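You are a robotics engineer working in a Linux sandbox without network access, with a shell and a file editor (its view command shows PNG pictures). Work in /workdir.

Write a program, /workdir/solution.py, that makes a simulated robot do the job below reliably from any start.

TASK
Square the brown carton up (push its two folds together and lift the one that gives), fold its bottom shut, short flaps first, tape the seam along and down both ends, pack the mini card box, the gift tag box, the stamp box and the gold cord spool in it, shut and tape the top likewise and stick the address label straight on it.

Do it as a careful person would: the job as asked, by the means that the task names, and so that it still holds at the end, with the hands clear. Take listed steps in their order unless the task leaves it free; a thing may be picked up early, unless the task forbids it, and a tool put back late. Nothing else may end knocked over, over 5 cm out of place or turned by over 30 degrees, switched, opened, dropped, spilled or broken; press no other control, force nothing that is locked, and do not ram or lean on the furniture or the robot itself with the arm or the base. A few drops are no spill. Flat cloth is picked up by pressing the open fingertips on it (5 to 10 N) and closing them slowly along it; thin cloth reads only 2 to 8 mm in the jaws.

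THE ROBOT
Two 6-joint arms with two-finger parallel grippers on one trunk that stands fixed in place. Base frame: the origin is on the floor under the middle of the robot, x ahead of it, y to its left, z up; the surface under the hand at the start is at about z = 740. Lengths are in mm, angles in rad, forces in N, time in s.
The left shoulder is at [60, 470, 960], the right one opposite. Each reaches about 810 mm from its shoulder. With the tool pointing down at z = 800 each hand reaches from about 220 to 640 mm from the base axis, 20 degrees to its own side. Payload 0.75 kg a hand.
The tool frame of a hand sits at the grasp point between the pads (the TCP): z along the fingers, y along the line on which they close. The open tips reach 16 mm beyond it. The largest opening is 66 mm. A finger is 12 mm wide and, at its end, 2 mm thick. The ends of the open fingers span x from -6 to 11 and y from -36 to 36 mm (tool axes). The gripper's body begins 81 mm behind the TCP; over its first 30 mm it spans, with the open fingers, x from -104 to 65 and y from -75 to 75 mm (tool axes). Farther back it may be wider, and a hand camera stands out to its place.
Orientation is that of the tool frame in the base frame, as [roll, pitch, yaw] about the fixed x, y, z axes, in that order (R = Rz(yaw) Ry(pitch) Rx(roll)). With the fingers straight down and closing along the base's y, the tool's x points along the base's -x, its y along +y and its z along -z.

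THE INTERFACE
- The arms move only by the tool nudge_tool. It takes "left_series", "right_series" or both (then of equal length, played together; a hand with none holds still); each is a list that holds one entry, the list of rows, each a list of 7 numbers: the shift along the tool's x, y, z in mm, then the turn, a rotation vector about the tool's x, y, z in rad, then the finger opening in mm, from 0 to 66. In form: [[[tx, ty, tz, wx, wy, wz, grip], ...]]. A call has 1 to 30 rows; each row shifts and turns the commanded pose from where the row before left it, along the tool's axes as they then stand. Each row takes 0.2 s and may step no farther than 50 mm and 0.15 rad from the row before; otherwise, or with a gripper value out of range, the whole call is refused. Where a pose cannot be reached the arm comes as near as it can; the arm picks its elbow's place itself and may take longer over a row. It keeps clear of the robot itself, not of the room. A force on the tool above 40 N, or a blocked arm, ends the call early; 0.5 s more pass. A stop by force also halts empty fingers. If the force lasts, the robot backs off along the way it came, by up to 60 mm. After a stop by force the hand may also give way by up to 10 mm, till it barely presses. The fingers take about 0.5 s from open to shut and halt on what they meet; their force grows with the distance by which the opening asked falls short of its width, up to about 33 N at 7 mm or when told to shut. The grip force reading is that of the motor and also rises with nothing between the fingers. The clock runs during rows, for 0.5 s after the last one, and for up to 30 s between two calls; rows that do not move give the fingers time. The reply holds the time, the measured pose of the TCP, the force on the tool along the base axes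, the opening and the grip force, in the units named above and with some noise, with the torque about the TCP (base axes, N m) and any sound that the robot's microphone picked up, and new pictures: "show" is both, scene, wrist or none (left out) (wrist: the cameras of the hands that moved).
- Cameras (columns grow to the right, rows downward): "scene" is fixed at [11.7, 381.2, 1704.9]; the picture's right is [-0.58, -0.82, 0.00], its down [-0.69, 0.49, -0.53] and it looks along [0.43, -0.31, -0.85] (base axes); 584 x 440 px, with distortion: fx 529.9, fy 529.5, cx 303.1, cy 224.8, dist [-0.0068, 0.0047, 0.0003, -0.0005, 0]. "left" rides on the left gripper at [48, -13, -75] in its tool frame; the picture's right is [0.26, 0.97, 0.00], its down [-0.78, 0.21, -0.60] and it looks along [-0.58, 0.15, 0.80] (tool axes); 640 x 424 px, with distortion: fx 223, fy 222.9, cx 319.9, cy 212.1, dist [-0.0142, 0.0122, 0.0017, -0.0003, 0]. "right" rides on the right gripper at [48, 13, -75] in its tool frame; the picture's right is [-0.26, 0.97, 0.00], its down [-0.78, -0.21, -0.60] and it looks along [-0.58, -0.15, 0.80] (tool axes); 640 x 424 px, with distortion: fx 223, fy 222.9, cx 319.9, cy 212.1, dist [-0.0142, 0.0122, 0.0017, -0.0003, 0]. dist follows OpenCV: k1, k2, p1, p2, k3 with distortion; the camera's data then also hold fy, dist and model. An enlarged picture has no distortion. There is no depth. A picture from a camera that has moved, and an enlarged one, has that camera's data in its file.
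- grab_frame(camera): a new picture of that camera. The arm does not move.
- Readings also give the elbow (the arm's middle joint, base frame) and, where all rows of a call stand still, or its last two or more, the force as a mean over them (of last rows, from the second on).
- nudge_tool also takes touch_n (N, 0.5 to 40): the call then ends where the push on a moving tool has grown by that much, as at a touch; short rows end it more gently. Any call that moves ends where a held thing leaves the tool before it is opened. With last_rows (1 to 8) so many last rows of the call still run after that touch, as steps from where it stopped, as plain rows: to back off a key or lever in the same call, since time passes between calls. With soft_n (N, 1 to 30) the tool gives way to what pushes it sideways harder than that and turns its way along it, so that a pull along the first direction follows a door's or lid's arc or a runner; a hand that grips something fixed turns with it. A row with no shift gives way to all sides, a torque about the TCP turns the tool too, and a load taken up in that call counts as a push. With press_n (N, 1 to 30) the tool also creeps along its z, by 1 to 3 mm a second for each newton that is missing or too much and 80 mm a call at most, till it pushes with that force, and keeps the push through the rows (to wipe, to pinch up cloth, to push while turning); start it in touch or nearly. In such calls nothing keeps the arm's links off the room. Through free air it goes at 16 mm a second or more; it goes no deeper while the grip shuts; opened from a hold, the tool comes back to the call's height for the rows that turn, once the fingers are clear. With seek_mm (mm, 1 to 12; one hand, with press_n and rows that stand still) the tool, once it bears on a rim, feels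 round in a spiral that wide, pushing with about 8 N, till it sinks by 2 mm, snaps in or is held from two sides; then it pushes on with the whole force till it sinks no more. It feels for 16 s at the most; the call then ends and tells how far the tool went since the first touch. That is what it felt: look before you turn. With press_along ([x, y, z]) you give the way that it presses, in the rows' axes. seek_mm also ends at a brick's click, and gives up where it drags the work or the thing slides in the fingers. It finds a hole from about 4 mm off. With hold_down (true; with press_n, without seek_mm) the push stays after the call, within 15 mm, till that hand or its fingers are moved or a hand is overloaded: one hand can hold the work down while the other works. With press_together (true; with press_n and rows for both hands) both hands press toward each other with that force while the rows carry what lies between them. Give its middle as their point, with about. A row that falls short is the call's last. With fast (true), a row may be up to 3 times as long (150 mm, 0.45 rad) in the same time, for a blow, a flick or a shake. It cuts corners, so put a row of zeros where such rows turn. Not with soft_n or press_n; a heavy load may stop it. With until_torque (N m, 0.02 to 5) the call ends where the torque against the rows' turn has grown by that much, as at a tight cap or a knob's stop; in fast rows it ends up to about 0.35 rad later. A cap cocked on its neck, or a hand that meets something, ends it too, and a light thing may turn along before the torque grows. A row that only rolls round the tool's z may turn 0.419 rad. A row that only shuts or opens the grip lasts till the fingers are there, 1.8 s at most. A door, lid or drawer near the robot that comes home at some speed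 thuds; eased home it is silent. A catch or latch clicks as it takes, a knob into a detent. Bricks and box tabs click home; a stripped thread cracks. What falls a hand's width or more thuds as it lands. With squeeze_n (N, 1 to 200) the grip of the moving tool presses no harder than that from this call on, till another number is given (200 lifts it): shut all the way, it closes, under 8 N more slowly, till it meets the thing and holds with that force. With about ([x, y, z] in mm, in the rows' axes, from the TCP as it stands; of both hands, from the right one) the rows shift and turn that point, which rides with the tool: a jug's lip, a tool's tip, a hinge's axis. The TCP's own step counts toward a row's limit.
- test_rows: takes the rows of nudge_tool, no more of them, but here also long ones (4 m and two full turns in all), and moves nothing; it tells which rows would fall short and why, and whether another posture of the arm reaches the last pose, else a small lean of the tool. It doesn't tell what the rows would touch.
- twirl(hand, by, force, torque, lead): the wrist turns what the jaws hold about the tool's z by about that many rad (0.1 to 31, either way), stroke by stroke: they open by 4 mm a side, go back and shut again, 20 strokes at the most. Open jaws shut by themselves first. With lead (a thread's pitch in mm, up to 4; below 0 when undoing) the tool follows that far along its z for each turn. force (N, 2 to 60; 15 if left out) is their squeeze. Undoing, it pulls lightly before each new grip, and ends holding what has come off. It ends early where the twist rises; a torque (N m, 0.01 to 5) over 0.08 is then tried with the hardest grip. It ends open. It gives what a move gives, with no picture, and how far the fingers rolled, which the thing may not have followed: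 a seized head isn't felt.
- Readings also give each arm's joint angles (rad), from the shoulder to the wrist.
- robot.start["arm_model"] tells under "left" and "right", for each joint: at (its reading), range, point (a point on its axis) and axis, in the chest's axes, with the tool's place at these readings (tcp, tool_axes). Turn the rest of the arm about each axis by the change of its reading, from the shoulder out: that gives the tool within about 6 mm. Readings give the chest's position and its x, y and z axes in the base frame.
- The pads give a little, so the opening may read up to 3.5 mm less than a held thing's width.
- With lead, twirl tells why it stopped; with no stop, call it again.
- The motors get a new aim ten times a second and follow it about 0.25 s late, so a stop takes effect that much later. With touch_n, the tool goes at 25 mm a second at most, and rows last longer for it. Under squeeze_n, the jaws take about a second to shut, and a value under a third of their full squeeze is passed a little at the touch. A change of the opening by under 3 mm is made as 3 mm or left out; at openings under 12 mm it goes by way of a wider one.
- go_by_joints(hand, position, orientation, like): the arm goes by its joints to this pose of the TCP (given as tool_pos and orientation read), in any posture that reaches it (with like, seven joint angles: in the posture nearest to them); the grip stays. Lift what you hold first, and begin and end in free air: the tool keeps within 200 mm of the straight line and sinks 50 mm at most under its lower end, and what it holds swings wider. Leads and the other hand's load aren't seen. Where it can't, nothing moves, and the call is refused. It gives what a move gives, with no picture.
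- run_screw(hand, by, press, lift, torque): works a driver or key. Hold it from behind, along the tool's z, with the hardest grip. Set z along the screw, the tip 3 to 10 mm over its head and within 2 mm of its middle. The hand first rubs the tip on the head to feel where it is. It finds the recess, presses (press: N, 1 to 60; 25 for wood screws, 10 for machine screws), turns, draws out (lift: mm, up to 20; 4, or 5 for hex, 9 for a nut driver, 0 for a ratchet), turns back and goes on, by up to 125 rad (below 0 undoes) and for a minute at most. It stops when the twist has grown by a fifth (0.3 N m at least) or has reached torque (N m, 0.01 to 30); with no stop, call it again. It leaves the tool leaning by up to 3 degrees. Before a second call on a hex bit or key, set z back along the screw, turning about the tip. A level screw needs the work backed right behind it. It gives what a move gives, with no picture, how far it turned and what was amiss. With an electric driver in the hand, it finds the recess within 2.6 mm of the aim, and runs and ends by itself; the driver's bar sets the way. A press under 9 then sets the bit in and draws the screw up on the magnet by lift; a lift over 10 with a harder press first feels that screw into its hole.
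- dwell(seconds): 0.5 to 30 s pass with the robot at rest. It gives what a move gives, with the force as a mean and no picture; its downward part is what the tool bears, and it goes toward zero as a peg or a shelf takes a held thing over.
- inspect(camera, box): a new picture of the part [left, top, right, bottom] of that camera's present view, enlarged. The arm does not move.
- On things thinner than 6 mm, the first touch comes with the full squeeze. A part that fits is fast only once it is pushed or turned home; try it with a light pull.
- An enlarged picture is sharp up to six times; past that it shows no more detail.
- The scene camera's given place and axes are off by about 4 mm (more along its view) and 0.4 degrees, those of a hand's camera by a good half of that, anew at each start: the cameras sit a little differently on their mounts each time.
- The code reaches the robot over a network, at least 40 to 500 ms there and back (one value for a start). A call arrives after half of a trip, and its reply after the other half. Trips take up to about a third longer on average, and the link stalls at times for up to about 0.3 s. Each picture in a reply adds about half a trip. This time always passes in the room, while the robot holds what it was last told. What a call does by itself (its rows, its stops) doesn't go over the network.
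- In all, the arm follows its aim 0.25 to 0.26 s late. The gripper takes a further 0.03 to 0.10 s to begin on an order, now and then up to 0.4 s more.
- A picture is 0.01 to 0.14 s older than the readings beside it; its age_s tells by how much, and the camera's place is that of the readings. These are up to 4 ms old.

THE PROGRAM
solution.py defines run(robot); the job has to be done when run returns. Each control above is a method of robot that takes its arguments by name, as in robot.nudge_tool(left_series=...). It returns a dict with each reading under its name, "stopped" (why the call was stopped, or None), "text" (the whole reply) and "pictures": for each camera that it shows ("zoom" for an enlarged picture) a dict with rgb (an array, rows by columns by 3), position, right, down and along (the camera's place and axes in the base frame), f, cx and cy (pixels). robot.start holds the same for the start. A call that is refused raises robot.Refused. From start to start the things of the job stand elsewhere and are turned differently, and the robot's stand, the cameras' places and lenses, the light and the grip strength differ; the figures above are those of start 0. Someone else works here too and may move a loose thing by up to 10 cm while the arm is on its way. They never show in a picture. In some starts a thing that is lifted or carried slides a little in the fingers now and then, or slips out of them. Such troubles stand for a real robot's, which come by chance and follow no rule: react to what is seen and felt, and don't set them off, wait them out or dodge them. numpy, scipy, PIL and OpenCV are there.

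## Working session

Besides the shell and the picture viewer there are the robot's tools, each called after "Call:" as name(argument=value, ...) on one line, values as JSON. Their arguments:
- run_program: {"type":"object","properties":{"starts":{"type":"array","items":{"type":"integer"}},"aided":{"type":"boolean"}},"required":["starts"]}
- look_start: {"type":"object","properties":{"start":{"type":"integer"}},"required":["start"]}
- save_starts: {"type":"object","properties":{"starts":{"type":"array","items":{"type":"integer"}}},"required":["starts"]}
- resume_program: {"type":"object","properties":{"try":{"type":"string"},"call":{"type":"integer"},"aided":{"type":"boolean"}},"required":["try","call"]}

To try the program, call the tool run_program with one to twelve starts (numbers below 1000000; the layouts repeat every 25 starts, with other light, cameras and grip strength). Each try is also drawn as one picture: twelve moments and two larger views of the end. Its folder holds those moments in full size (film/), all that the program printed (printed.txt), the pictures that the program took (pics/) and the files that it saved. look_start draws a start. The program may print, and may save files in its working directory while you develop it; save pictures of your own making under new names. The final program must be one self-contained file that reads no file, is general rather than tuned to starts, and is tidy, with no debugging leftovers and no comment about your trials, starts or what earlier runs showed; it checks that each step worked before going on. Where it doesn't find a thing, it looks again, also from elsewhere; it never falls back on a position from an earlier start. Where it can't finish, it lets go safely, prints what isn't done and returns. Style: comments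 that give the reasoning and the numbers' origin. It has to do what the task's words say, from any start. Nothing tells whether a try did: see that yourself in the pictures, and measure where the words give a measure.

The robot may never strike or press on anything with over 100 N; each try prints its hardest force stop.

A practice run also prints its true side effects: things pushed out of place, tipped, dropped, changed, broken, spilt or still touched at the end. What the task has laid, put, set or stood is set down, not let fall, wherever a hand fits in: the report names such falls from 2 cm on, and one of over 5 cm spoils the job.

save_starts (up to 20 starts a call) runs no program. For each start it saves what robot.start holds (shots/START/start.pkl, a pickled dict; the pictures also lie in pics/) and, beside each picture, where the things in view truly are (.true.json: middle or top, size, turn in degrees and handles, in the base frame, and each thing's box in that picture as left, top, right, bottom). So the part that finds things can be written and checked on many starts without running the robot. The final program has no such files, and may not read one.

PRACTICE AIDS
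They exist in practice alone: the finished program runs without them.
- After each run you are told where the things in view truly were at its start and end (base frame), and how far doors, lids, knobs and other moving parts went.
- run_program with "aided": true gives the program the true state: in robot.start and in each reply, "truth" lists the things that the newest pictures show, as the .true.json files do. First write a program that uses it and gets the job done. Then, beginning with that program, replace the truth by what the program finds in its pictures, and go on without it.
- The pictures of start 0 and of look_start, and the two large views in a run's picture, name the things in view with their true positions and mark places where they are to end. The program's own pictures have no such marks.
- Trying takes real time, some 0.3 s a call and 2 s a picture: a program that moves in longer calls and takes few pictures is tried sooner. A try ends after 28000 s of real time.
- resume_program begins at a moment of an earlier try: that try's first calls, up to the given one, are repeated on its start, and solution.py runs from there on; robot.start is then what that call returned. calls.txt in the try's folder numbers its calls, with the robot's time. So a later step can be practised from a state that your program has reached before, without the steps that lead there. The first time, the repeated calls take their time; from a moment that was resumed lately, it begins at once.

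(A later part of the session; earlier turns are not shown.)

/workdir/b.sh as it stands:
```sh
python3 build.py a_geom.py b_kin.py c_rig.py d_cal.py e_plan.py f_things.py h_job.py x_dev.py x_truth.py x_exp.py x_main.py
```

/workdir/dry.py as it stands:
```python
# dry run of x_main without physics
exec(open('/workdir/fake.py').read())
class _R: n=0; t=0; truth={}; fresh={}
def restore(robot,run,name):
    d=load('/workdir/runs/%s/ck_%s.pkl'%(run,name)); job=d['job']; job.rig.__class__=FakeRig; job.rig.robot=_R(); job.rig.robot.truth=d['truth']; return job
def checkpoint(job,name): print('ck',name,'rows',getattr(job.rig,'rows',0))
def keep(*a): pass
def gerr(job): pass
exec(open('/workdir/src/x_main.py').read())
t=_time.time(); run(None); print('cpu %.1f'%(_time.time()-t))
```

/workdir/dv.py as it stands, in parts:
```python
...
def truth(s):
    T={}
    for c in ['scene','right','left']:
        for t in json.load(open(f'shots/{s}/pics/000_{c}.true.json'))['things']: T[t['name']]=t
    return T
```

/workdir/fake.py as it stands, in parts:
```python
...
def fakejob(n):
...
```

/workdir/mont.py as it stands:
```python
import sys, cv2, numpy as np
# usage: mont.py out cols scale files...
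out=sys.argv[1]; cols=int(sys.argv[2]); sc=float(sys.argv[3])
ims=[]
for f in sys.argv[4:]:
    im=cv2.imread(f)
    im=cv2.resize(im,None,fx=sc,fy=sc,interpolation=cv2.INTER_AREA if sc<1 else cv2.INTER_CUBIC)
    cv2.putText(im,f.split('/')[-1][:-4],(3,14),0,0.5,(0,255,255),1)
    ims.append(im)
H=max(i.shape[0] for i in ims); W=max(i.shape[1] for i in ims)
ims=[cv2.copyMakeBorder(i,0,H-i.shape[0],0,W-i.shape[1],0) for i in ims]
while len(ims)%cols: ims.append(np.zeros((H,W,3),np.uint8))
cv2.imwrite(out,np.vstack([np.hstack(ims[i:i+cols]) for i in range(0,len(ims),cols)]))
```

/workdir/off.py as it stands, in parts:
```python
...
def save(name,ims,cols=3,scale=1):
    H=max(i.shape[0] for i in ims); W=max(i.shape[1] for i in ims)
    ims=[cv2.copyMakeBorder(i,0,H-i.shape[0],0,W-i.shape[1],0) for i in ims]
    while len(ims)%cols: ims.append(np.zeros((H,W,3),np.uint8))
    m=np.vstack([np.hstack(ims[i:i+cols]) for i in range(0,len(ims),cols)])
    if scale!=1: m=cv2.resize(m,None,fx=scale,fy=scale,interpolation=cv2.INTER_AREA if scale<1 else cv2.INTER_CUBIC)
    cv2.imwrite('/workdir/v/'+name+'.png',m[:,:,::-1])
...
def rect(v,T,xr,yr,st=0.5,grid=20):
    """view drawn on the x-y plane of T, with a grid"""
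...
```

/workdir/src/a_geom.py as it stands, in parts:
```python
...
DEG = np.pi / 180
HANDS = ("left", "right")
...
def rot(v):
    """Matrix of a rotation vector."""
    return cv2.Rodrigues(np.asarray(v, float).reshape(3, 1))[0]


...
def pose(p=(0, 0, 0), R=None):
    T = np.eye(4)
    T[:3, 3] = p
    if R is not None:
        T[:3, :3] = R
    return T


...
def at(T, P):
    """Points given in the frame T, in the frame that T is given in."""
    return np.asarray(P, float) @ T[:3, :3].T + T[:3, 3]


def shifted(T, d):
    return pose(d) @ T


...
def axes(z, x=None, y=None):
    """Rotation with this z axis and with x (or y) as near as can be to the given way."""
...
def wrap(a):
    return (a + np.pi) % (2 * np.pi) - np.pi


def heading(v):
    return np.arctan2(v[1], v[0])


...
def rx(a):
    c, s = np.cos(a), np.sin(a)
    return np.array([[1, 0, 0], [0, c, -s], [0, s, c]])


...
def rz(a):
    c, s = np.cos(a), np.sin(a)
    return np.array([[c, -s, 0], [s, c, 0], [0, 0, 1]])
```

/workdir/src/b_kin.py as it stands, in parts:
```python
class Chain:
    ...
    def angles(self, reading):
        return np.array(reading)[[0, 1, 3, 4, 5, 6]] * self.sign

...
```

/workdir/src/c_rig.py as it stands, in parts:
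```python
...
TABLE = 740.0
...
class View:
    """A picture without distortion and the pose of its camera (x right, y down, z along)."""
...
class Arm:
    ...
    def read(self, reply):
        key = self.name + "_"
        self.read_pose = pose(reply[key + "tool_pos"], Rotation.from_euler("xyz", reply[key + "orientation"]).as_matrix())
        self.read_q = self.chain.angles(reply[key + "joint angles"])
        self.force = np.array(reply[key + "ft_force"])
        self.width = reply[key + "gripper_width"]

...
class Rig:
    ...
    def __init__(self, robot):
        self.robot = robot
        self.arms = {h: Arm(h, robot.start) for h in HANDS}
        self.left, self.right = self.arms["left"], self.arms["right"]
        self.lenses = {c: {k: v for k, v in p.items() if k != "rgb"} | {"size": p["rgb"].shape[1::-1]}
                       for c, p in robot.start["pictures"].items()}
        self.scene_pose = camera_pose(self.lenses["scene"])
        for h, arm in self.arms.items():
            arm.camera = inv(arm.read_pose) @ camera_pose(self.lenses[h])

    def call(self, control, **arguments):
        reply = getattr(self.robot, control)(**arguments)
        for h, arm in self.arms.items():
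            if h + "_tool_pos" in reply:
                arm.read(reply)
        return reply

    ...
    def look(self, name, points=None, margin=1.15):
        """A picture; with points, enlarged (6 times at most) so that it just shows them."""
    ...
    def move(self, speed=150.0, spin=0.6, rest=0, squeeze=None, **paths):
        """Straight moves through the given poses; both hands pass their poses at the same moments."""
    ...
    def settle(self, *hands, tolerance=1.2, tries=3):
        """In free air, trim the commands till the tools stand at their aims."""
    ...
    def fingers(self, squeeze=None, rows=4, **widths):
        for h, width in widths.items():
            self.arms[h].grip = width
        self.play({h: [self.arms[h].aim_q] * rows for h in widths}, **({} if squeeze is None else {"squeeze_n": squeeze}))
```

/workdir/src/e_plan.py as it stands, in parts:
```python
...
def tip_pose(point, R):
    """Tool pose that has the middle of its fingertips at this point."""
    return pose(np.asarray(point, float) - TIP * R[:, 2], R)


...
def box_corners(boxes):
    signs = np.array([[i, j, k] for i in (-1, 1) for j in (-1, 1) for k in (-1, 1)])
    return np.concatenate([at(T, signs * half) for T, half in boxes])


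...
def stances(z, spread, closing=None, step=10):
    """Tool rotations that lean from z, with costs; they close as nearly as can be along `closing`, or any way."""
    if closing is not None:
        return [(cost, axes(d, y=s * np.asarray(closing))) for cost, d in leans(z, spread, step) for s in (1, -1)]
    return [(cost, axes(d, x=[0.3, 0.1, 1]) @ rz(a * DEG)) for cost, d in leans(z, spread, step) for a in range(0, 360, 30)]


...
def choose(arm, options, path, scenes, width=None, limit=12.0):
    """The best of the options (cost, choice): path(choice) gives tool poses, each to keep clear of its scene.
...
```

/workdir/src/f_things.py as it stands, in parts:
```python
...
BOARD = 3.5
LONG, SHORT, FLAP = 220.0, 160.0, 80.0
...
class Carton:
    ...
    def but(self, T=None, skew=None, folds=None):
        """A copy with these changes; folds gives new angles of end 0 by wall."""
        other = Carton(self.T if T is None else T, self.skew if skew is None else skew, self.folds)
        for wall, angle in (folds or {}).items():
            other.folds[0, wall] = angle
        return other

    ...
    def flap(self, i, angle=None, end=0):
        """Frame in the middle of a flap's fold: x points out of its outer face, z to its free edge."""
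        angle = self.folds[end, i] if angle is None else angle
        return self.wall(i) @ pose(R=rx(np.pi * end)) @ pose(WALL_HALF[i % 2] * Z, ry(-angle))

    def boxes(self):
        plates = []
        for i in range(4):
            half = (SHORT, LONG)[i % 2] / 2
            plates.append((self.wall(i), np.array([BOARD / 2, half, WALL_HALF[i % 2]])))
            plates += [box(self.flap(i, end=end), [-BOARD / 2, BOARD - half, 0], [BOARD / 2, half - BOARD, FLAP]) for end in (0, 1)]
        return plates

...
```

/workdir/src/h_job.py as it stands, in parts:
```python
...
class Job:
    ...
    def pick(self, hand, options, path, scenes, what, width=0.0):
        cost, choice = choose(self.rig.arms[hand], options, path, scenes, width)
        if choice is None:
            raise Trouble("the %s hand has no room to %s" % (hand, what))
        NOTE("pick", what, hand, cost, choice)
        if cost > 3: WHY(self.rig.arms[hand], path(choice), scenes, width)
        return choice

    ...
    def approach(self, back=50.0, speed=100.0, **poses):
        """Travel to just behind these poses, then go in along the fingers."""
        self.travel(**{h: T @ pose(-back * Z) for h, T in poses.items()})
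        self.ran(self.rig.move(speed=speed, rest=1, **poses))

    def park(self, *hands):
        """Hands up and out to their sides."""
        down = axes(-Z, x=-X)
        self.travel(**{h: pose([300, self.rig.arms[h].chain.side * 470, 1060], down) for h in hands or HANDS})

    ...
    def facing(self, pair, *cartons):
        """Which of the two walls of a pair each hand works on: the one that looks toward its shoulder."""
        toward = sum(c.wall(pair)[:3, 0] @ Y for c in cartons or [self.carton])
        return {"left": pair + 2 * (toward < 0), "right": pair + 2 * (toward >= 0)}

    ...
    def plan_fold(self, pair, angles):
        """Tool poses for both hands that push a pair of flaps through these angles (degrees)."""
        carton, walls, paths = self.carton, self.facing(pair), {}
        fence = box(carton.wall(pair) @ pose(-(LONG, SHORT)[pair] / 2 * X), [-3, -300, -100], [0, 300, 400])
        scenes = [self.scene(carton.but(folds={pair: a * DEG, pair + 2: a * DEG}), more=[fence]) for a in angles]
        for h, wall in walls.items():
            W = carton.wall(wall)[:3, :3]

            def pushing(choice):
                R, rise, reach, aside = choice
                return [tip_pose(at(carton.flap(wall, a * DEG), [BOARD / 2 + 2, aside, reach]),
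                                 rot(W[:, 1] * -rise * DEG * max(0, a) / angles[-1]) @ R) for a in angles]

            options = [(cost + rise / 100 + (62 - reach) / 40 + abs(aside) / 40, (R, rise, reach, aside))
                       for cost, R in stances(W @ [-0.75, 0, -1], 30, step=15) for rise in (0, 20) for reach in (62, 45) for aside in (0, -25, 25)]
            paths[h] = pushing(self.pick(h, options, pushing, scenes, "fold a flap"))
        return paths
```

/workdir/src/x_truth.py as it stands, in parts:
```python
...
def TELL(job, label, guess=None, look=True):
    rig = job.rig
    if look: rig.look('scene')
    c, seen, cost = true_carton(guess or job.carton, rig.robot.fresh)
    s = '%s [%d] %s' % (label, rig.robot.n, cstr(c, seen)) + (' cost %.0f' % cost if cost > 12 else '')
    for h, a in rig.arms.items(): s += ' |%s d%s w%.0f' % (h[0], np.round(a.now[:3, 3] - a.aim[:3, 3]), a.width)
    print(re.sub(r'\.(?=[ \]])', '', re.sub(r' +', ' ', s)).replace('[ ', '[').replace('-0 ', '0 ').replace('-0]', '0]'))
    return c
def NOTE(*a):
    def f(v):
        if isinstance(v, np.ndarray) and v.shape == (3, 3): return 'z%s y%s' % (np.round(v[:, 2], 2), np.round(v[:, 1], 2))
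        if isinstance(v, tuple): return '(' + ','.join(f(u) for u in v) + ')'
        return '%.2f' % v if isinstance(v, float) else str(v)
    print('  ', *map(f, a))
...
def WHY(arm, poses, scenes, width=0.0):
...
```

Call:
resume_program(try="027_start10", call=75, aided=true)

```text
start 10: the program ran to its end; ended at 241 s after 39 calls; force stops 0; side effects: swap back bottom is still touched; picture: runs/032_start10/film.png
truly, at the start (base frame, mm): brown carton middle [498.0, 40.0, 742.0], turned -90.0 degrees; mini card box middle [588.0, 295.0, 761.0], turned -88.0 degrees; brown carton inside top [453.0, 40.0, 823.0], turned -90.0 degrees; gift tag box middle [498.0, 290.0, 758.0], turned -93.0 degrees; stamp box middle [410.0, 338.0, 759.0], turned -86.0 degrees; gold cord spool middle [410.0, 243.0, 761.0], turned 90.0 degrees; address label middle [447.0, -495.0, 815.0], turned -90.0 degrees; goods tray middle [498.0, 295.0, 745.0], turned -90.0 degrees; brown carton back bottom flap middle [407.0, -120.0, 751.0], turned to 0.0 degrees (shut 90.0, open 0.0); brown carton right bottom flap middle [411.0, -150.0, 745.0], turned to -0.0 degrees (shut 90.0, open 0.0); brown carton front bottom flap middle [407.0, 40.0, 742.0], turned to 0.0 degrees (shut 90.0, open 0.0); brown carton left bottom flap middle [411.0, 70.0, 748.0], turned to 0.0 degrees (shut 90.0, open 0.0); brown carton back wall middle [498.0, -120.0, 751.0], turned to 178.0 degrees (shut 90.0, open 0.0); brown carton right wall middle [498.0, -150.0, 745.0], turned to 2.0 degrees (shut 90.0, open 0.0); brown carton left wall middle [498.0, 70.0, 748.0], turned to 2.0 degrees (shut 90.0, open 0.0); brown carton back top flap middle [589.0, -120.0, 751.0], turned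 to 0.0 degrees (shut 90.0, open 0.0)
truly, at the end (base frame, mm): brown carton middle [364.0, 12.0, 880.0], turned -36.0 degrees; mini card box middle [588.0, 295.0, 761.0], turned -88.0 degrees; gift tag box middle [498.0, 290.0, 758.0], turned -93.0 degrees; stamp box middle [410.0, 338.0, 759.0], turned -86.0 degrees; address label middle [447.0, -495.0, 815.0], turned -90.0 degrees; brown carton front bottom flap middle [366.0, 0.0, 971.0], turned to 0.1 degrees (shut 90.0, open 0.0); brown carton left bottom flap middle [357.0, 81.0, 977.0], turned to 1.1 degrees (shut 90.0, open 0.0); brown carton back bottom flap middle [525.0, 28.0, 971.0], turned to 1.5 degrees (shut 90.0, open 0.0); brown carton right bottom flap middle [534.0, -52.0, 957.0], turned to -0.8 degrees (shut 90.0, open 0.0); brown carton left wall middle [355.0, 92.0, 891.0], turned to 45.4 degrees (shut 90.0, open 0.0); brown carton back wall middle [524.0, 40.0, 880.0], turned to 134.6 degrees (shut 90.0, open 0.0); brown carton right wall middle [533.0, -40.0, 870.0], turned to 45.4 degrees (shut 90.0, open 0.0); brown carton front top flap middle [362.0, 24.0, 790.0], turned to 1.6 degrees (shut 90.0, open 0.0); brown carton back top flap middle [522.0, 52.0, 790.0], turned to 0.0 degrees (shut 90.0, open 0.0); brown carton right top flap middle [531.0, -29.0, 783.0], turned to 0.0 degrees (shut 90.0, open 0.0); goods tray middle [498.0, 295.0, 745.0], turned -90.0 degrees
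truly, parts that move: brown carton back bottom flap turns from 90 (shut) to 0 (open) degrees: 0 at the start, -2.2 to 2.1 on the way, 1.5 at the end; brown carton right bottom flap turns from 90 (shut) to 0 (open) degrees: -0 at the start, -0.8 to 6.2 on the way, -0.8 at the end; brown carton front bottom flap turns from 90 (shut) to 0 (open) degrees: 0 at the start, -1.5 to 0.1 on the way, 0.1 at the end; brown carton left bottom flap turns from 90 (shut) to 0 (open) degrees: 0 at the start, -1.2 to 6.4 on the way, 1.1 at the end; brown carton back wall turns from 90 (shut) to 0 (open) degrees: 178 at the start, 87 to 178 on the way, 134.6 at the end; brown carton right wall turns from 90 (shut) to 0 (open) degrees: 2 at the start, 2 to 93 on the way, 45.4 at the end; brown carton left wall turns from 90 (shut) to 0 (open) degrees: 2 at the start, 2 to 93 on the way, 45.4 at the end; brown carton back top flap turns from 90 (shut) to 0 (open) degrees: 0 at the start, -0.5 to 0.2 on the way, 0 at the end
free [77] K[505 54 823] hd -87 up[0 57 0] skew 93 F0[0,0,-1,0] F1[0,0,?,?] |l d[-1 0 0] w0 |r d[0 1 2] w66
   pick take the carton by a flap right 3.39 (-60,30,-1)
gripped [84] K[505 54 824] hd -87 up[0 57 0] skew 92 F0[0,0,-1,0] F1[0,0,?,0] |l d[0 0 3] w0 |r d[1 -2 -1] w3
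 plan [483 36 878] [86] K[485 41 876] hd -89 up[1 51 27] skew 88 F0[0,-1,-1,0] F1[0,0,?,0] |l d[0 0 3] w0 |r d[-1 0 -3] w3
 plan [462 18 895] [88] K[471 27 894] hd -90 up[0 33 47] skew 86 F0[0,-2,-1,0] F1[0,0,?,1] |l d[0 0 3] w0 |r d[2 -1 3] w3
 plan [440 0 871] [90] K[442 16 873] hd -92 up[0 1 57] skew 81 F0[0,0,-1,0] F1[0,0,0,2] |l d[0 0 3] w0 |r d[1 -1 5] w3
stood [93] K[445 16 871] hd -92 up[0 0 57] skew 81 F0[0,0,-1,0] F1[0,0,0,1] |l d[0 0 3] w0 |r d[-2 1 -2] w36
== checkpoint up at call 93, t=214.1
   pick fold a flap left 1.28 (z[-0.11 -0.59 -0.8 ] y[-0.78  0.55 -0.3 ],20,62,0)
   pick fold a flap right 1.36 (z[ 0.37  0.55 -0.75] y[0.59 0.49 0.65],20,62,0)
a15 [97] K[449 15 871] hd -74 up[0 0 57] skew 64 F0[6,-1,6,-1] F1[0,?,0,1] |l d[2 3 3] w0 |r d[3 -2 2] w0
a30 [99] K[441 17 871] hd -55 up[0 0 57] skew 48 F0[5,-2,5,-2] F1[0,0,?,1] |l d[3 3 2] w0 |r d[3 -1 1] w0
a50 [101] K[435 18 871] hd -45 up[0 0 57] skew 34 F0[3,-1,2,-2] F1[0,0,?,1] |l d[4 2 3] w0 |r d[3 -2 2] w0
a70 [103] K[440 15 871] hd -41 up[0 0 57] skew 26 F0[2,0,2,0] F1[0,0,?,0] |l d[4 1 7] w0 |r d[3 -3 3] w0
a90 [105] K[442 14 871] hd -39 up[0 0 57] skew 22 F0[1,0,1,0] F1[0,0,?,0] |l d[5 2 6] w0 |r d[5 -3 4] w0
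a105 [107] K[444 16 871] hd -38 up[0 0 57] skew 21 F0[0,1,1,0] F1[0,0,?,-2] |l d[6 1 7] w0 |r d[7 1 14] w0
a120 [109] K[444 16 871] hd -38 up[0 0 57] skew 21 F0[-1,2,1,0] F1[0,0,?,-2] |l d[6 -3 22] w0 |r d[8 6 29] w0
held [111] K[444 16 871] hd -38 up[0 0 57] skew 21 F0[-1,2,1,0] F1[0,0,?,-2] |l d[5 -4 22] w0 |r d[8 6 29] w0
off [113] K[444 26 880] hd -36 up[-5 5 57] skew 45 F0[-1,2,1,0] F1[0,0,?,2] |l d[1 -1 -1] w0 |r d[-1 0 -3] w0
== checkpoint short at call 114, t=241.0
```

```bash
cd /workdir
python3 - <<'E'
p='/workdir/src/h_job.py'; s=open(p).read()
s+='''
    def flap_grip(self, hand, wall, asides, other=None):
        """Cost and tool pose for holding an upright flap between the pads."""
        carton = self.carton
        scene = self.scene(without=["carton"], more=[b for k, b in enumerate(carton.boxes()) if k != 3 * wall + 1], other=other)

        def path(choice):
            aside, slant, side = choice
            T = carton.flap(wall) @ pose([0, aside, FLAP - 10], axes(rx(slant * DEG) @ -Z, y=side * X))
            return [T @ pose(-45 * Z), T]

        options = [((slant / 45) ** 2, (aside, slant, side)) for aside in asides for slant in range(-50, 51, 10) for side in (1, -1)]
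        return path(self.pick(hand, options, path, scene, "hold a flap", 30.0))[1]

    def fold_short(self, hand, angles):
        rig, carton = self.rig, self.carton
        holder = HANDS[hand == "left"]
        wall = self.facing(0)[hand]
        held = (wall + (1 if carton.skew > np.pi / 2 else 3)) % 4
        corner = 1 if held == (wall + 1) % 4 else -1
        hold = self.flap_grip(holder, held, [corner * a for a in (40, 60, 80)])
        scenes = [self.scene(carton.but(folds={wall: a * DEG}), other=(holder, hold)) for a in angles]
        W = carton.wall(wall)[:3, :3]

        def pushing(choice):
            R, rise = choice
            return [tip_pose(at(carton.flap(wall, a * DEG), [BOARD / 2 + 2, corner * np.interp(a, [25, 80], [62, 0]), 66]),
                             rot(W[:, 1] * -rise * DEG * max(0, a) / angles[-1]) @ R) for a in angles]

        options = [(cost + rise / 100, (R, rise)) for cost, R in stances(W @ [-0.75, 0.2 * corner, -1], 30, step=15) for rise in (10, 30)]
        poses = pushing(self.pick(hand, options, pushing, scenes, "fold a flap"))
        rig.arms[holder].grip, rig.arms[hand].grip = 36, 0
        self.approach(back=45, **{holder: hold, hand: poses[0]})
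        rig.settle(holder, tries=1)
        rig.fingers(squeeze=20, rows=6, **{holder: 0})
        TELL(self, "held")
        for a, T in zip(angles[1:], poses[1:]):
            rig.move(speed=50, rest=1, **{hand: T})
            TELL(self, "a%d" % a)
        rig.call("dwell", seconds=4)
        TELL(self, "creased")
        rig.fingers(**{holder: 36})
        rig.move(speed=80, rest=2, **{hand: poses[-1] @ pose(-120 * Z), holder: hold @ pose(-45 * Z)})
        self.carton = TELL(self, "off")
'''
open(p,'w').write(s)
E
cat > src/x_main.py <<'E'
def run(robot):
    job=restore(robot,'032_start10','up'); rig=job.rig
    job.fold_short('right',[-10,10,20,35,50,70,90,105,120,135])
    rig.look('scene',box_corners(job.carton.boxes()))
    checkpoint(job,'s1')
    job.fold_short('left',[-10,20,50,90,120,135])
    rig.look('scene',box_corners(job.carton.boxes()))
    checkpoint(job,'s2')
E
sh b.sh && python3 dry.py
```

```text
   pick hold a flap left 0.13 (-80,0,-1)
   pick fold a flap right 2.60 (z[ 0.12  0.44 -0.89] y[0.91 0.3  0.27],10)
ck s1 rows 136
   pick hold a flap right 0.52 (-60,30,1)
   pick fold a flap left 1.75 (z[-0.22 -0.61 -0.77] y[-0.73 -0.42  0.54],30)
ck s2 rows 279
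cpu 0.8
```

Call:
resume_program(try="032_start10", call=93, aided=true)

```text
start 10: the program crashed; ended at 251 s after 29 calls; force stops 0; side effects: none; picture: runs/033_start10/film.png
truly, at the start (base frame, mm): brown carton middle [498.0, 40.0, 742.0], turned -90.0 degrees; mini card box middle [588.0, 295.0, 761.0], turned -88.0 degrees; brown carton inside top [453.0, 40.0, 823.0], turned -90.0 degrees; gift tag box middle [498.0, 290.0, 758.0], turned -93.0 degrees; stamp box middle [410.0, 338.0, 759.0], turned -86.0 degrees; gold cord spool middle [410.0, 243.0, 761.0], turned 90.0 degrees; address label middle [447.0, -495.0, 815.0], turned -90.0 degrees; goods tray middle [498.0, 295.0, 745.0], turned -90.0 degrees; brown carton back bottom flap middle [407.0, -120.0, 751.0], turned to 0.0 degrees (shut 90.0, open 0.0); brown carton right bottom flap middle [411.0, -150.0, 745.0], turned to -0.0 degrees (shut 90.0, open 0.0); brown carton front bottom flap middle [407.0, 40.0, 742.0], turned to 0.0 degrees (shut 90.0, open 0.0); brown carton left bottom flap middle [411.0, 70.0, 748.0], turned to 0.0 degrees (shut 90.0, open 0.0); brown carton back wall middle [498.0, -120.0, 751.0], turned to 178.0 degrees (shut 90.0, open 0.0); brown carton right wall middle [498.0, -150.0, 745.0], turned to 2.0 degrees (shut 90.0, open 0.0); brown carton left wall middle [498.0, 70.0, 748.0], turned to 2.0 degrees (shut 90.0, open 0.0); brown carton back top flap middle [589.0, -120.0, 751.0], turned to 0.0 degrees (shut 90.0, open 0.0)
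truly, at the end (base frame, mm): brown carton middle [391.0, 35.0, 871.0], turned -84.0 degrees; mini card box middle [588.0, 295.0, 761.0], turned -88.0 degrees; stamp box middle [410.0, 338.0, 759.0], turned -86.0 degrees; gold cord spool middle [410.0, 243.0, 761.0], turned 90.0 degrees; address label middle [447.0, -495.0, 815.0], turned -90.0 degrees; brown carton right bottom flap middle [483.0, -41.0, 945.0], turned to 48.4 degrees (shut 90.0, open 0.0); brown carton front bottom flap middle [390.0, 35.0, 963.0], turned to -1.4 degrees (shut 90.0, open 0.0); brown carton left bottom flap middle [462.0, 152.0, 959.0], turned to -1.4 degrees (shut 90.0, open 0.0); brown carton right wall middle [484.0, -72.0, 871.0], turned to 87.1 degrees (shut 90.0, open 0.0); brown carton back bottom flap middle [556.0, 44.0, 963.0], turned to -1.5 degrees (shut 90.0, open 0.0); brown carton left wall middle [462.0, 151.0, 871.0], turned to 87.1 degrees (shut 90.0, open 0.0); brown carton back wall middle [555.0, 44.0, 871.0], turned to 92.9 degrees (shut 90.0, open 0.0); brown carton right top flap middle [484.0, -72.0, 784.0], turned to -0.0 degrees (shut 90.0, open 0.0); brown carton front top flap middle [392.0, 35.0, 780.0], turned to 1.5 degrees (shut 90.0, open 0.0); brown carton back top flap middle [554.0, 44.0, 780.0], turned to 0.8 degrees (shut 90.0, open 0.0); red tape gun middle [523.0, -345.0, 769.0], turned 0.0 degrees
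truly, parts that move: brown carton back bottom flap turns from 90 (shut) to 0 (open) degrees: 0 at the start, -8.9 to 0.3 on the way, -1.5 at the end; brown carton right bottom flap turns from 90 (shut) to 0 (open) degrees: -0 at the start, -0 to 84.2 on the way, 48.4 at the end; brown carton front bottom flap turns from 90 (shut) to 0 (open) degrees: 0 at the start, -3 to 0 on the way, -1.4 at the end; brown carton left bottom flap turns from 90 (shut) to 0 (open) degrees: 0 at the start, -1.4 to 0 on the way, -1.4 at the end; brown carton back wall turns from 90 (shut) to 0 (open) degrees: 178 at the start, 87 to 178 on the way, 92.9 at the end; brown carton right wall turns from 90 (shut) to 0 (open) degrees: 2 at the start, 2 to 93 on the way, 87.1 at the end; brown carton left wall turns from 90 (shut) to 0 (open) degrees: 2 at the start, 2 to 93 on the way, 87.1 at the end; brown carton back top flap turns from 90 (shut) to 0 (open) degrees: 0 at the start, 0 to 3.7 on the way, 0.8 at the end
   pick hold a flap left 0.13 (-80,0,-1)
   pick fold a flap right 2.60 (z[ 0.12  0.44 -0.89] y[0.91 0.3  0.27],10)
held [98] K[442 16 872] hd -92 up[0 0 57] skew 81 F0[0,0,-1,0] F1[0,0,0,1] |l d[0 3 0] w2 |r d[0 0 0] w0
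a10 [100] K[445 19 871] hd -92 up[0 0 57] skew 81 F0[8,0,-1,0] F1[0,0,0,1] |l d[3 5 0] w2 |r d[4 -5 -1] w0
a20 [102] K[448 22 871] hd -91 up[0 0 57] skew 81 F0[14,0,-1,0] F1[0,0,?,1] |l d[6 8 0] w2 |r d[5 -6 0] w0
a35 [104] K[450 27 871] hd -91 up[0 0 57] skew 83 F0[27,-1,-1,0] F1[0,0,?,1] |l d[6 9 0] w2 |r d[5 -4 2] w0
a50 [106] K[459 32 872] hd -88 up[0 0 57] skew 83 F0[37,-3,-1,-1] F1[0,2,?,0] |l d[9 10 0] w3 |r d[0 0 6] w0
a70 [108] K[467 37 871] hd -84 up[0 0 57] skew 82 F0[50,-7,-1,-2] F1[0,3,?,0] |l d[9 10 0] w4 |r d[-3 3 12] w0
a90 [110] K[471 43 871] hd -82 up[0 0 57] skew 83 F0[62,-9,-1,-3] F1[0,4,?,-1] |l d[10 11 0] w4 |r d[-5 7 21] w0
a105 [112] K[470 48 872] hd -82 up[0 0 57] skew 87 F0[84,-2,-1,-3] F1[0,2,?,0] |l d[10 10 0] w4 |r d[-9 15 18] w0
a120 [114] K[470 47 872] hd -82 up[0 0 57] skew 87 F0[83,-2,-1,-3] F1[0,2,?,0] |l d[10 10 0] w4 |r d[-7 20 36] w0
a135 [116] K[467 45 873] hd -82 up[-1 0 57] skew 88 F0[83,-2,-1,-3] F1[0,1,?,2] |l d[6 7 2] w4 |r d[-8 26 50] w0
creased [118] K[467 45 873] hd -82 up[-1 0 57] skew 88 F0[83,-2,-1,-3] F1[0,1,?,2] |l d[6 7 1] w4 |r d[-8 26 50] w0
off [121] K[473 39 871] hd -84 up[0 0 57] skew 87 F0[48,-2,-1,-1] F1[0,1,?,2] |l d[5 5 2] w36 |r d[0 0 0] w0
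== checkpoint s1 at call 122, t=250.3
Traceback (most recent call last):
  File "solution.py", line 1296, in run
    job.fold_short('left',[-10,20,50,90,120,135])
    ~~~~~~~~~~~~~~^^^^^^^^^^^^^^^^^^^^^^^^^^^^^^^
  File "solution.py", line 1128, in fold_short
    hold = self.flap_grip(holder, held, [corner * a for a in (40, 60, 80)])
  File "solution.py", line 1120, in flap_grip
    return path(self.pick(hand, options, path, scene, "hold a flap", 30.0))[1]
                ~~~~~~~~~^^^^^^^^^^^^^^^^^^^^^^^^^^^^^^^^^^^^^^^^^^^^^^^^^
  File "solution.py", line 888, in pick
    raise Trouble("the %s hand has no room to %s" % (hand, what))
<run_path>.Trouble: the right hand has no room to hold a flap
```

```bash
cd /workdir && ls runs/033_start10/pics/*.png | xargs -n1 basename | tr '\n' ' '; P=(runs/033_start10/pics/*.png); python3 mont.py v/m.png 3 0.9 ${P[4]} ${P[6]} ${P[7]} ${P[9]} ${P[11]} ${P[12]}
```

```text
120_scene.png 125_scene.png 127_scene.png 129_scene.png 131_scene.png 133_scene.png 135_scene.png 137_scene.png 139_scene.png 141_scene.png 143_scene.png 145_scene.png 148_scene.png 149_zoom.png 
```

View /workdir/v/m.png

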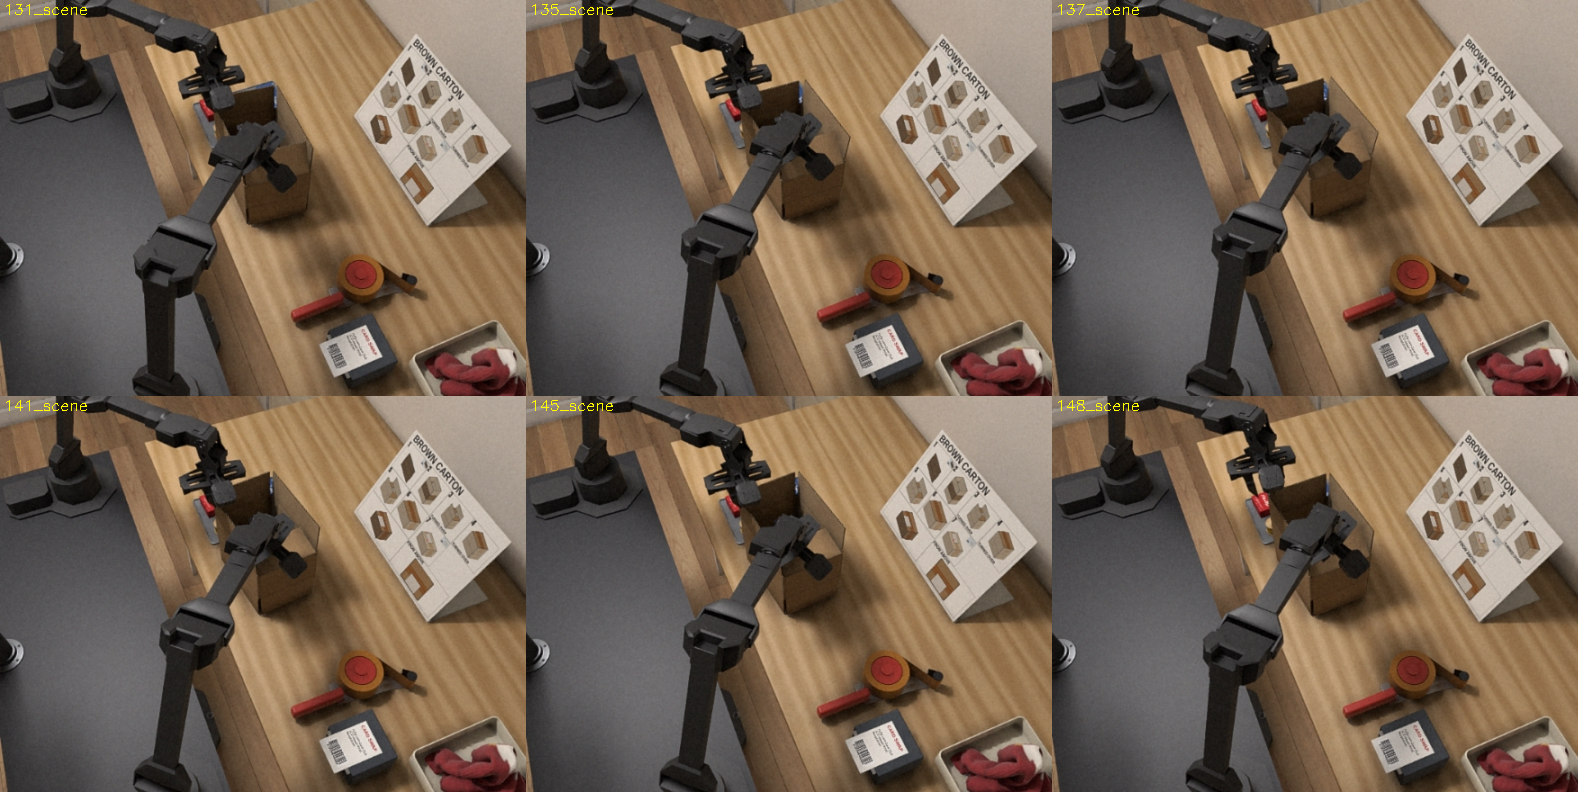

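```bash
cd /workdir
cat > src/x_main.py <<'E'
def run(robot):
    job=restore(robot,'033_start10','s1'); rig=job.rig
    carton=job.carton; wall=0; hand='right'; holder='left'
    hold=job.flap_grip(holder,3,[-40,-60])
    angles=[35,60,80,95,110,125,140]
    scenes = [job.scene(carton.but(folds={wall: a * DEG}), other=(holder, hold)) for a in angles]
    W = carton.wall(wall)[:3, :3]
    def pushing(choice):
        R, aside = choice
        return [tip_pose(at(carton.flap(wall, a * DEG), [BOARD / 2 + 2, aside, np.interp(a,[60,110],[62,42])]), R) for a in angles]
    options = [(cost+abs(aside)/60, (R, aside)) for cost, R in stances(-Z, 30, closing=W[:,0], step=10) for aside in (-40,-20,0,20,40)]
    poses = pushing(job.pick(hand, options, pushing, scenes, "fold a flap"))
    job.approach(back=45, **{holder: hold, hand: poses[0]})
    rig.settle(holder, tries=1)
    rig.fingers(squeeze=20, rows=6, **{holder: 0})
    TELL(job, "held")
    for a, T in zip(angles[1:], poses[1:]):
        rig.move(speed=50, rest=1, **{hand: T})
        TELL(job, "a%d" % a)
    rig.call("dwell", seconds=4)
    TELL(job, "creased")
    rig.look('right')
    rig.move(speed=80, rest=2, **{hand: poses[-1] @ pose(-120 * Z)})
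    TELL(job, "off")
    rig.call("dwell", seconds=6)
    job.carton = TELL(job, "later")
    checkpoint(job,'s1')
E
sh b.sh && python3 dry.py
```

```text
   pick hold a flap left 0.05 (-60,0,-1)
   pick fold a flap right 2.19 (z[ 0.23  0.26 -0.94] y[-0.11  0.97  0.24],20)
ck s1 rows 92
cpu 0.2
```

Call:
resume_program(try="033_start10", call=122, aided=true)

```text
start 10: the program ran to its end; ended at 283 s after 24 calls; force stops 0; side effects: swap front bottom is still touched; picture: runs/034_start10/film.png
truly, at the start (base frame, mm): brown carton middle [498.0, 40.0, 742.0], turned -90.0 degrees; mini card box middle [588.0, 295.0, 761.0], turned -88.0 degrees; brown carton inside top [453.0, 40.0, 823.0], turned -90.0 degrees; gift tag box middle [498.0, 290.0, 758.0], turned -93.0 degrees; stamp box middle [410.0, 338.0, 759.0], turned -86.0 degrees; gold cord spool middle [410.0, 243.0, 761.0], turned 90.0 degrees; address label middle [447.0, -495.0, 815.0], turned -90.0 degrees; goods tray middle [498.0, 295.0, 745.0], turned -90.0 degrees; brown carton back bottom flap middle [407.0, -120.0, 751.0], turned to 0.0 degrees (shut 90.0, open 0.0); brown carton right bottom flap middle [411.0, -150.0, 745.0], turned to -0.0 degrees (shut 90.0, open 0.0); brown carton front bottom flap middle [407.0, 40.0, 742.0], turned to 0.0 degrees (shut 90.0, open 0.0); brown carton left bottom flap middle [411.0, 70.0, 748.0], turned to 0.0 degrees (shut 90.0, open 0.0); brown carton back wall middle [498.0, -120.0, 751.0], turned to 178.0 degrees (shut 90.0, open 0.0); brown carton right wall middle [498.0, -150.0, 745.0], turned to 2.0 degrees (shut 90.0, open 0.0); brown carton left wall middle [498.0, 70.0, 748.0], turned to 2.0 degrees (shut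 90.0, open 0.0); brown carton back top flap middle [589.0, -120.0, 751.0], turned to 0.0 degrees (shut 90.0, open 0.0)
truly, at the end (base frame, mm): brown carton middle [385.0, 32.0, 871.0], turned -86.0 degrees; mini card box middle [588.0, 295.0, 761.0], turned -88.0 degrees; brown carton inside top [467.0, 38.0, 916.0], turned -86.0 degrees; gift tag box middle [498.0, 290.0, 758.0], turned -93.0 degrees; stamp box middle [410.0, 338.0, 759.0], turned -86.0 degrees; gold cord spool middle [410.0, 243.0, 761.0], turned 90.0 degrees; address label middle [447.0, -495.0, 815.0], turned -90.0 degrees; brown carton front bottom flap middle [384.0, 32.0, 963.0], turned to -1.6 degrees (shut 90.0, open 0.0); brown carton right bottom flap middle [474.0, -41.0, 938.0], turned to 61.9 degrees (shut 90.0, open 0.0); brown carton left bottom flap middle [459.0, 147.0, 959.0], turned to -1.4 degrees (shut 90.0, open 0.0); brown carton right wall middle [476.0, -77.0, 872.0], turned to 87.4 degrees (shut 90.0, open 0.0); brown carton back bottom flap middle [550.0, 37.0, 963.0], turned to -1.4 degrees (shut 90.0, open 0.0); brown carton left wall middle [459.0, 146.0, 872.0], turned to 87.4 degrees (shut 90.0, open 0.0); brown carton back wall middle [549.0, 37.0, 872.0], turned to 92.6 degrees (shut 90.0, open 0.0); brown carton front top flap middle [388.0, 32.0, 780.0], turned to 3.0 degrees (shut 90.0, open 0.0); brown carton left top flap middle [459.0, 146.0, 784.0], turned to 0.0 degrees (shut 90.0, open 0.0)
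truly, parts that move: brown carton back bottom flap turns from 90 (shut) to 0 (open) degrees: 0 at the start, -8.9 to 0.3 on the way, -1.4 at the end; brown carton right bottom flap turns from 90 (shut) to 0 (open) degrees: -0 at the start, -0 to 105.9 on the way, 61.9 at the end; brown carton front bottom flap turns from 90 (shut) to 0 (open) degrees: 0 at the start, -3 to 0 on the way, -1.6 at the end; brown carton left bottom flap turns from 90 (shut) to 0 (open) degrees: 0 at the start, -1.4 to 0 on the way, -1.4 at the end; brown carton back wall turns from 90 (shut) to 0 (open) degrees: 178 at the start, 92.4 to 178 on the way, 92.6 at the end; brown carton right wall turns from 90 (shut) to 0 (open) degrees: 2 at the start, 2 to 87.6 on the way, 87.4 at the end; brown carton left wall turns from 90 (shut) to 0 (open) degrees: 2 at the start, 2 to 87.6 on the way, 87.4 at the end; brown carton back top flap turns from 90 (shut) to 0 (open) degrees: 0 at the start, -0.4 to 0.8 on the way, -0.4 at the end
   pick hold a flap left 0.05 (-60,0,-1)
   pick fold a flap right 2.19 (z[ 0.23  0.26 -0.94] y[-0.11  0.97  0.24],20)
held [127] K[471 39 872] hd -85 up[0 1 57] skew 87 F0[48,-1,-1,-1] F1[0,?,?,2] |l d[0 1 -2] w2 |r d[1 1 6] w0
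a60 [129] K[471 40 872] hd -85 up[0 1 57] skew 87 F0[52,-1,-1,-1] F1[0,1,?,?] |l d[0 1 -2] w2 |r d[1 -2 7] w0
a80 [131] K[471 39 871] hd -84 up[0 0 57] skew 87 F0[66,-1,-1,-2] F1[0,1,?,?] |l d[0 0 -2] w2 |r d[3 0 12] w0
a95 [133] K[470 39 871] hd -85 up[0 0 57] skew 87 F0[80,-1,-1,-2] F1[0,0,?,?] |l d[0 0 -2] w2 |r d[0 4 11] w0
a110 [135] K[469 38 871] hd -85 up[0 0 57] skew 88 F0[86,-1,-1,-2] F1[0,0,?,?] |l d[0 0 -2] w2 |r d[-2 10 16] w0
a125 [137] K[469 37 871] hd -85 up[0 0 57] skew 88 F0[96,-1,-1,-2] F1[0,0,?,?] |l d[-1 -1 -2] w2 |r d[-4 12 18] w0
a140 [139] K[467 35 871] hd -86 up[0 0 57] skew 88 F0[105,-1,-1,-2] F1[0,0,?,?] |l d[-2 -2 -2] w2 |r d[-6 16 19] w0
creased [141] K[467 35 871] hd -86 up[0 0 57] skew 88 F0[106,-1,-1,-2] F1[0,0,?,?] |l d[-2 -2 -2] w2 |r d[-6 15 18] w0
off [144] K[467 34 872] hd -86 up[0 0 57] skew 87 F0[62,-1,-1,-2] F1[?,?,0,3] |l d[-3 -2 -2] w2 |r d[1 0 3] w0
later [146] K[467 35 872] hd -86 up[0 0 57] skew 87 F0[62,-1,-1,-2] F1[?,?,0,3] |l d[-3 -2 -2] w2 |r d[1 0 3] w0
== checkpoint s1 at call 146, t=283.2
```

```bash
cd /workdir
python3 - <<'E'
p='/workdir/src/h_job.py'; s=open(p).read()
i=s.index('    def flap_grip(')
s=s[:i]+'''    def grips(self, hand, wall, asides, cartons, other=None):
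        """Cost and tool poses for holding a flap between the pads while the carton passes through these states."""
        scenes = [self.scene(c, without=["carton"], more=[b for k, b in enumerate(c.boxes()) if k != 3 * wall + 1], other=other)
                  for c in cartons]

        def path(choice):
            aside, slant, side = choice
            poses = [c.flap(wall) @ pose([0, aside, FLAP - 10], axes(rx(slant * DEG) @ -Z, y=side * X)) for c in cartons]
            return [poses[0] @ pose(-45 * Z)] + poses

        options = [(cost + (slant / 45) ** 2, (aside, slant, side)) for cost, aside in asides for slant in range(-50, 51, 10) for side in (1, -1)]
        cost, choice = choose(self.rig.arms[hand], options, path, scenes[:1] + scenes, 30.0)
        NOTE("grip", hand, wall, cost, choice)
        return cost, choice and path(choice)[1:]

    def fold_short(self, hand, angles):
        rig, carton = self.rig, self.carton
        holder = HANDS[hand == "left"]
        wall = self.facing(0)[hand]
        W = carton.wall(wall)[:3, :3]
        plans = []
        for corner in (1, -1):
            cost, hold = self.grips(holder, (wall + corner) % 4, [(0, corner * a) for a in (40, 60, 80)], [carton])
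            if hold is None:
                continue
            scenes = [self.scene(carton.but(folds={wall: a * DEG}), other=(holder, hold[0])) for a in angles]

            def pushing(choice, depth=0.0):
                lean, last, twist, aside = choice
                poses = []
                for a in angles:
                    z = W @ [-np.tan(np.interp(a, [0, angles[-1]], [32, last]) * DEG), corner * np.tan(lean * DEG), -1]
                    point = [BOARD / 2 + 2 - depth * np.clip(a / 15, 0, 1), corner * np.interp(a, [20, 80], [60, aside]), 66]
                    poses.append(tip_pose(at(carton.flap(wall, a * DEG), point), axes(z, y=rz(twist * DEG) @ W[:, 0])))
                return poses

            options = [(abs(lean - 25) / 30 + last / 40 + (50 - aside) / 30, (lean, last, twist + half, aside)) for lean in (15, 25, 35)
                       for last in (0, 10, 20) for twist in (-30, -15, 0, 15, 30) for half in (0, 180) for aside in (50, 40, 25)]
            more, choice = choose(rig.arms[hand], options, pushing, scenes, 0.0)
            NOTE("push", corner, more, choice)
            if choice is not None:
                if more > 3: WHY(rig.arms[hand], pushing(choice), scenes, 0.0)
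                plans.append((cost + more - corner * np.clip((carton.skew / DEG - 90) / 8, -1, 1), hold[0], pushing(choice, 11)))
        _, hold, poses = min(plans, key=lambda plan: plan[0])
        rig.arms[holder].grip, rig.arms[hand].grip = 36, 0
        self.approach(back=45, **{holder: hold, hand: poses[0]})
        rig.settle(holder, tries=1)
        rig.fingers(squeeze=20, rows=6, **{holder: 0})
        for a, T in zip(angles[1:], poses[1:]):
            rig.move(speed=50, rest=1, **{hand: T, holder: shifted(hold, 9 * min(1, a / 15) * np.cos(a * DEG) * W[:, 0])})
            TELL(self, "a%d" % a)
        rig.call("dwell", seconds=5)
        TELL(self, "creased")
        rig.move(speed=80, rest=1, **{hand: [poses[-3], poses[-3] @ pose(-100 * Z)], holder: hold})
        rig.fingers(**{holder: 36})
        rig.move(speed=80, rest=1, **{holder: hold @ pose(-45 * Z)})
        self.carton = TELL(self, "off")

    def swing(self, place, bearing):
        """Turn and shift the standing carton by one of its long flaps."""
        rig, T = self.rig, self.carton.T
        spin = wrap(bearing - heading(T[:3, 0]))
        steps = [self.carton.but(T=pose(T[:3, 3] + s * np.r_[place - T[:2, 3], 0] + 3 * (0 < s < 1) * Z, rz(s * spin) @ T[:3, :3]))
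                 for s in np.linspace(0, 1, 6)]
        plans = [(*self.grips(h, wall, [((a / 50) ** 2, a) for a in (-40, -20, 0, 20, 40)], steps, other=(HANDS[h == "left"], None)), h)
                 for h in HANDS for wall in (1, 3)]
        _, poses, hand = min(plans, key=lambda plan: plan[0])
        rig.arms[hand].grip = 36
        self.approach(back=45, **{hand: poses[0]})
        rig.fingers(squeeze=20, rows=6, **{hand: 0})
        rig.move(speed=80, rest=1, **{hand: poses[1:]})
        self.carton = steps[-1]
        rig.fingers(**{hand: 36})
        rig.move(speed=80, **{hand: poses[-1] @ pose(-45 * Z)})
        self.carton = TELL(self, "swung")
'''
s=s.replace('''            def pushing(choice):
                R, rise, reach, aside = choice
                return [tip_pose(at(carton.flap(wall, a * DEG), [BOARD / 2 + 2, aside, reach]),''','''            def pushing(choice, depth=0.0):
                R, rise, reach, aside = choice
                return [tip_pose(at(carton.flap(wall, a * DEG), [BOARD / 2 + 2 - depth * np.clip(a / 15, 0, 1), aside, reach]),''')
s=s.replace('''for rise in (0, 20) for reach in (62, 45) for aside in (0, -25, 25)]
            paths[h] = pushing(self.pick(h, options, pushing, scenes, "fold a flap"))''','''for rise in (0, 20) for reach in (62, 50) for aside in (0,)]
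            paths[h] = pushing(self.pick(h, options, pushing, scenes, "fold a flap"), 12)''')
open(p,'w').write(s)
E
cat > src/x_main.py <<'E'
def run(robot):
    job=restore(robot,'032_start10','up'); rig=job.rig
    job.fold_short('right',[-10,15,40,65,90,110,125,140])
    job.fold_short('left',[-10,15,40,65,90,110,125,140])
    rig.look('scene',box_corners(job.carton.boxes()))
    checkpoint(job,'short')
    job.park()
    job.swing(np.array([430,0]),-35*DEG)
    checkpoint(job,'swung')
    A=[-10,8,15,25,40,60,80,90]
    P=job.plan_fold(1,A)
    rig.left.grip=rig.right.grip=0
    job.approach(**{h:p[0] for h,p in P.items()})
    for k in range(1,len(A)):
        rig.move(speed=50,rest=2,**{h:p[k] for h,p in P.items()}); TELL(job,'a%d'%A[k])
    rig.call('dwell',seconds=4); job.carton=TELL(job,'held')
    rig.look('scene',box_corners(job.carton.boxes()))
    checkpoint(job,'long')
E
sh b.sh && python3 dry.py
```

```text
   grip left 1 0.61 (80,-30,1)
   push 1 2.45 (25,0,150,25)
   grip left 3 0.13 (-80,0,-1)
   push -1 4.25 (25,10,0,40)
       #0 short 1 ball[ 0 -4 0] at[ 385 -105 997] strain 0.0[ 34 21 82 39 75 -139]
       #4 short 1 ball[ -98 -9 -108] at[ 373 -42 1074] strain 0.0[ 41 50 40 29 92 -124]
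       #7 short 10 ball[ -98 9 -108] at[ 368 -65 1021] strain 0.0[ 41 53 43 25 92 -127]
  !! limit right [  37.   60.   11.   30.  112. -119.]
   grip right 3 0.15 (80,0,1)
   push 1 4.18 (25,10,180,25)
       #0 short 1 ball[0 4 0] at[399 157 997] strain 0.0[-28 27 72 -36 95 158]
       #4 short 5 ball[ 56 -13 -81] at[505 90 980] strain 0.0[-39 53 34 -27 106 144]
       #5 short 6 ball[ 56 -13 -81] at[506 88 958] strain 0.0[-39 55 35 -24 105 145]
       #6 short 7 ball[ 56 -13 -81] at[507 91 944] strain 0.1[-39 55 36 -22 104 146]
   grip right 1 0.54 (-60,30,-1)
   push -1 1.60 (25,0,-30,40)
  !! limit right [  36.   58.   13.   30.  111. -113.]
ck short rows 242
   grip left 1 2.07 (40,-40,1)
   grip left 3 0.65 (0,20,-1)
   grip right 1 12.00 None
   grip right 3 0.55 (0,-20,1)
ck swung rows 330
   pick fold a flap left 0.44 (z[-0.13 -0.64 -0.76] y[ 0.66  0.52 -0.55],0,62,0)
   pick fold a flap right 0.37 (z[ 0.34  0.49 -0.8 ] y[-0.63 -0.51 -0.58],0,62,0)
ck long rows 413
cpu 1.4
```

```bash
cd /workdir && cat > t3.py <<'E'
exec(open('/workdir/fake.py').read())
ims=[]
for n in (10,1,4,7,13,20):
    job=fakejob(n); start=job.rig.robot.start
    v=View(start['pictures']['scene'],job.rig.scene_pose,'scene')
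    im=rect(v,pose([0,0,TABLE],rz(-np.pi/2)),(-650,650),(100,900),st=2.5,grid=100)
    cv2.putText(im,str(n),(20,40),0,1,(255,255,0),2); ims.append(im)
    print(n,job.truth['brown carton']['centre'],job.truth['brown carton']['yaw'])
save('m',ims,3)
E
python3 t3.py
```

```text
10 [498.0, 40.0, 742.0] -90.0
1 [378.0, 127.0, 742.0] -97.0
4 [364.0, 157.0, 742.0] -82.0
7 [488.0, 144.0, 742.0] -83.0
13 [424.0, 158.0, 742.0] -76.0
20 [432.0, 30.0, 742.0] -90.0
```

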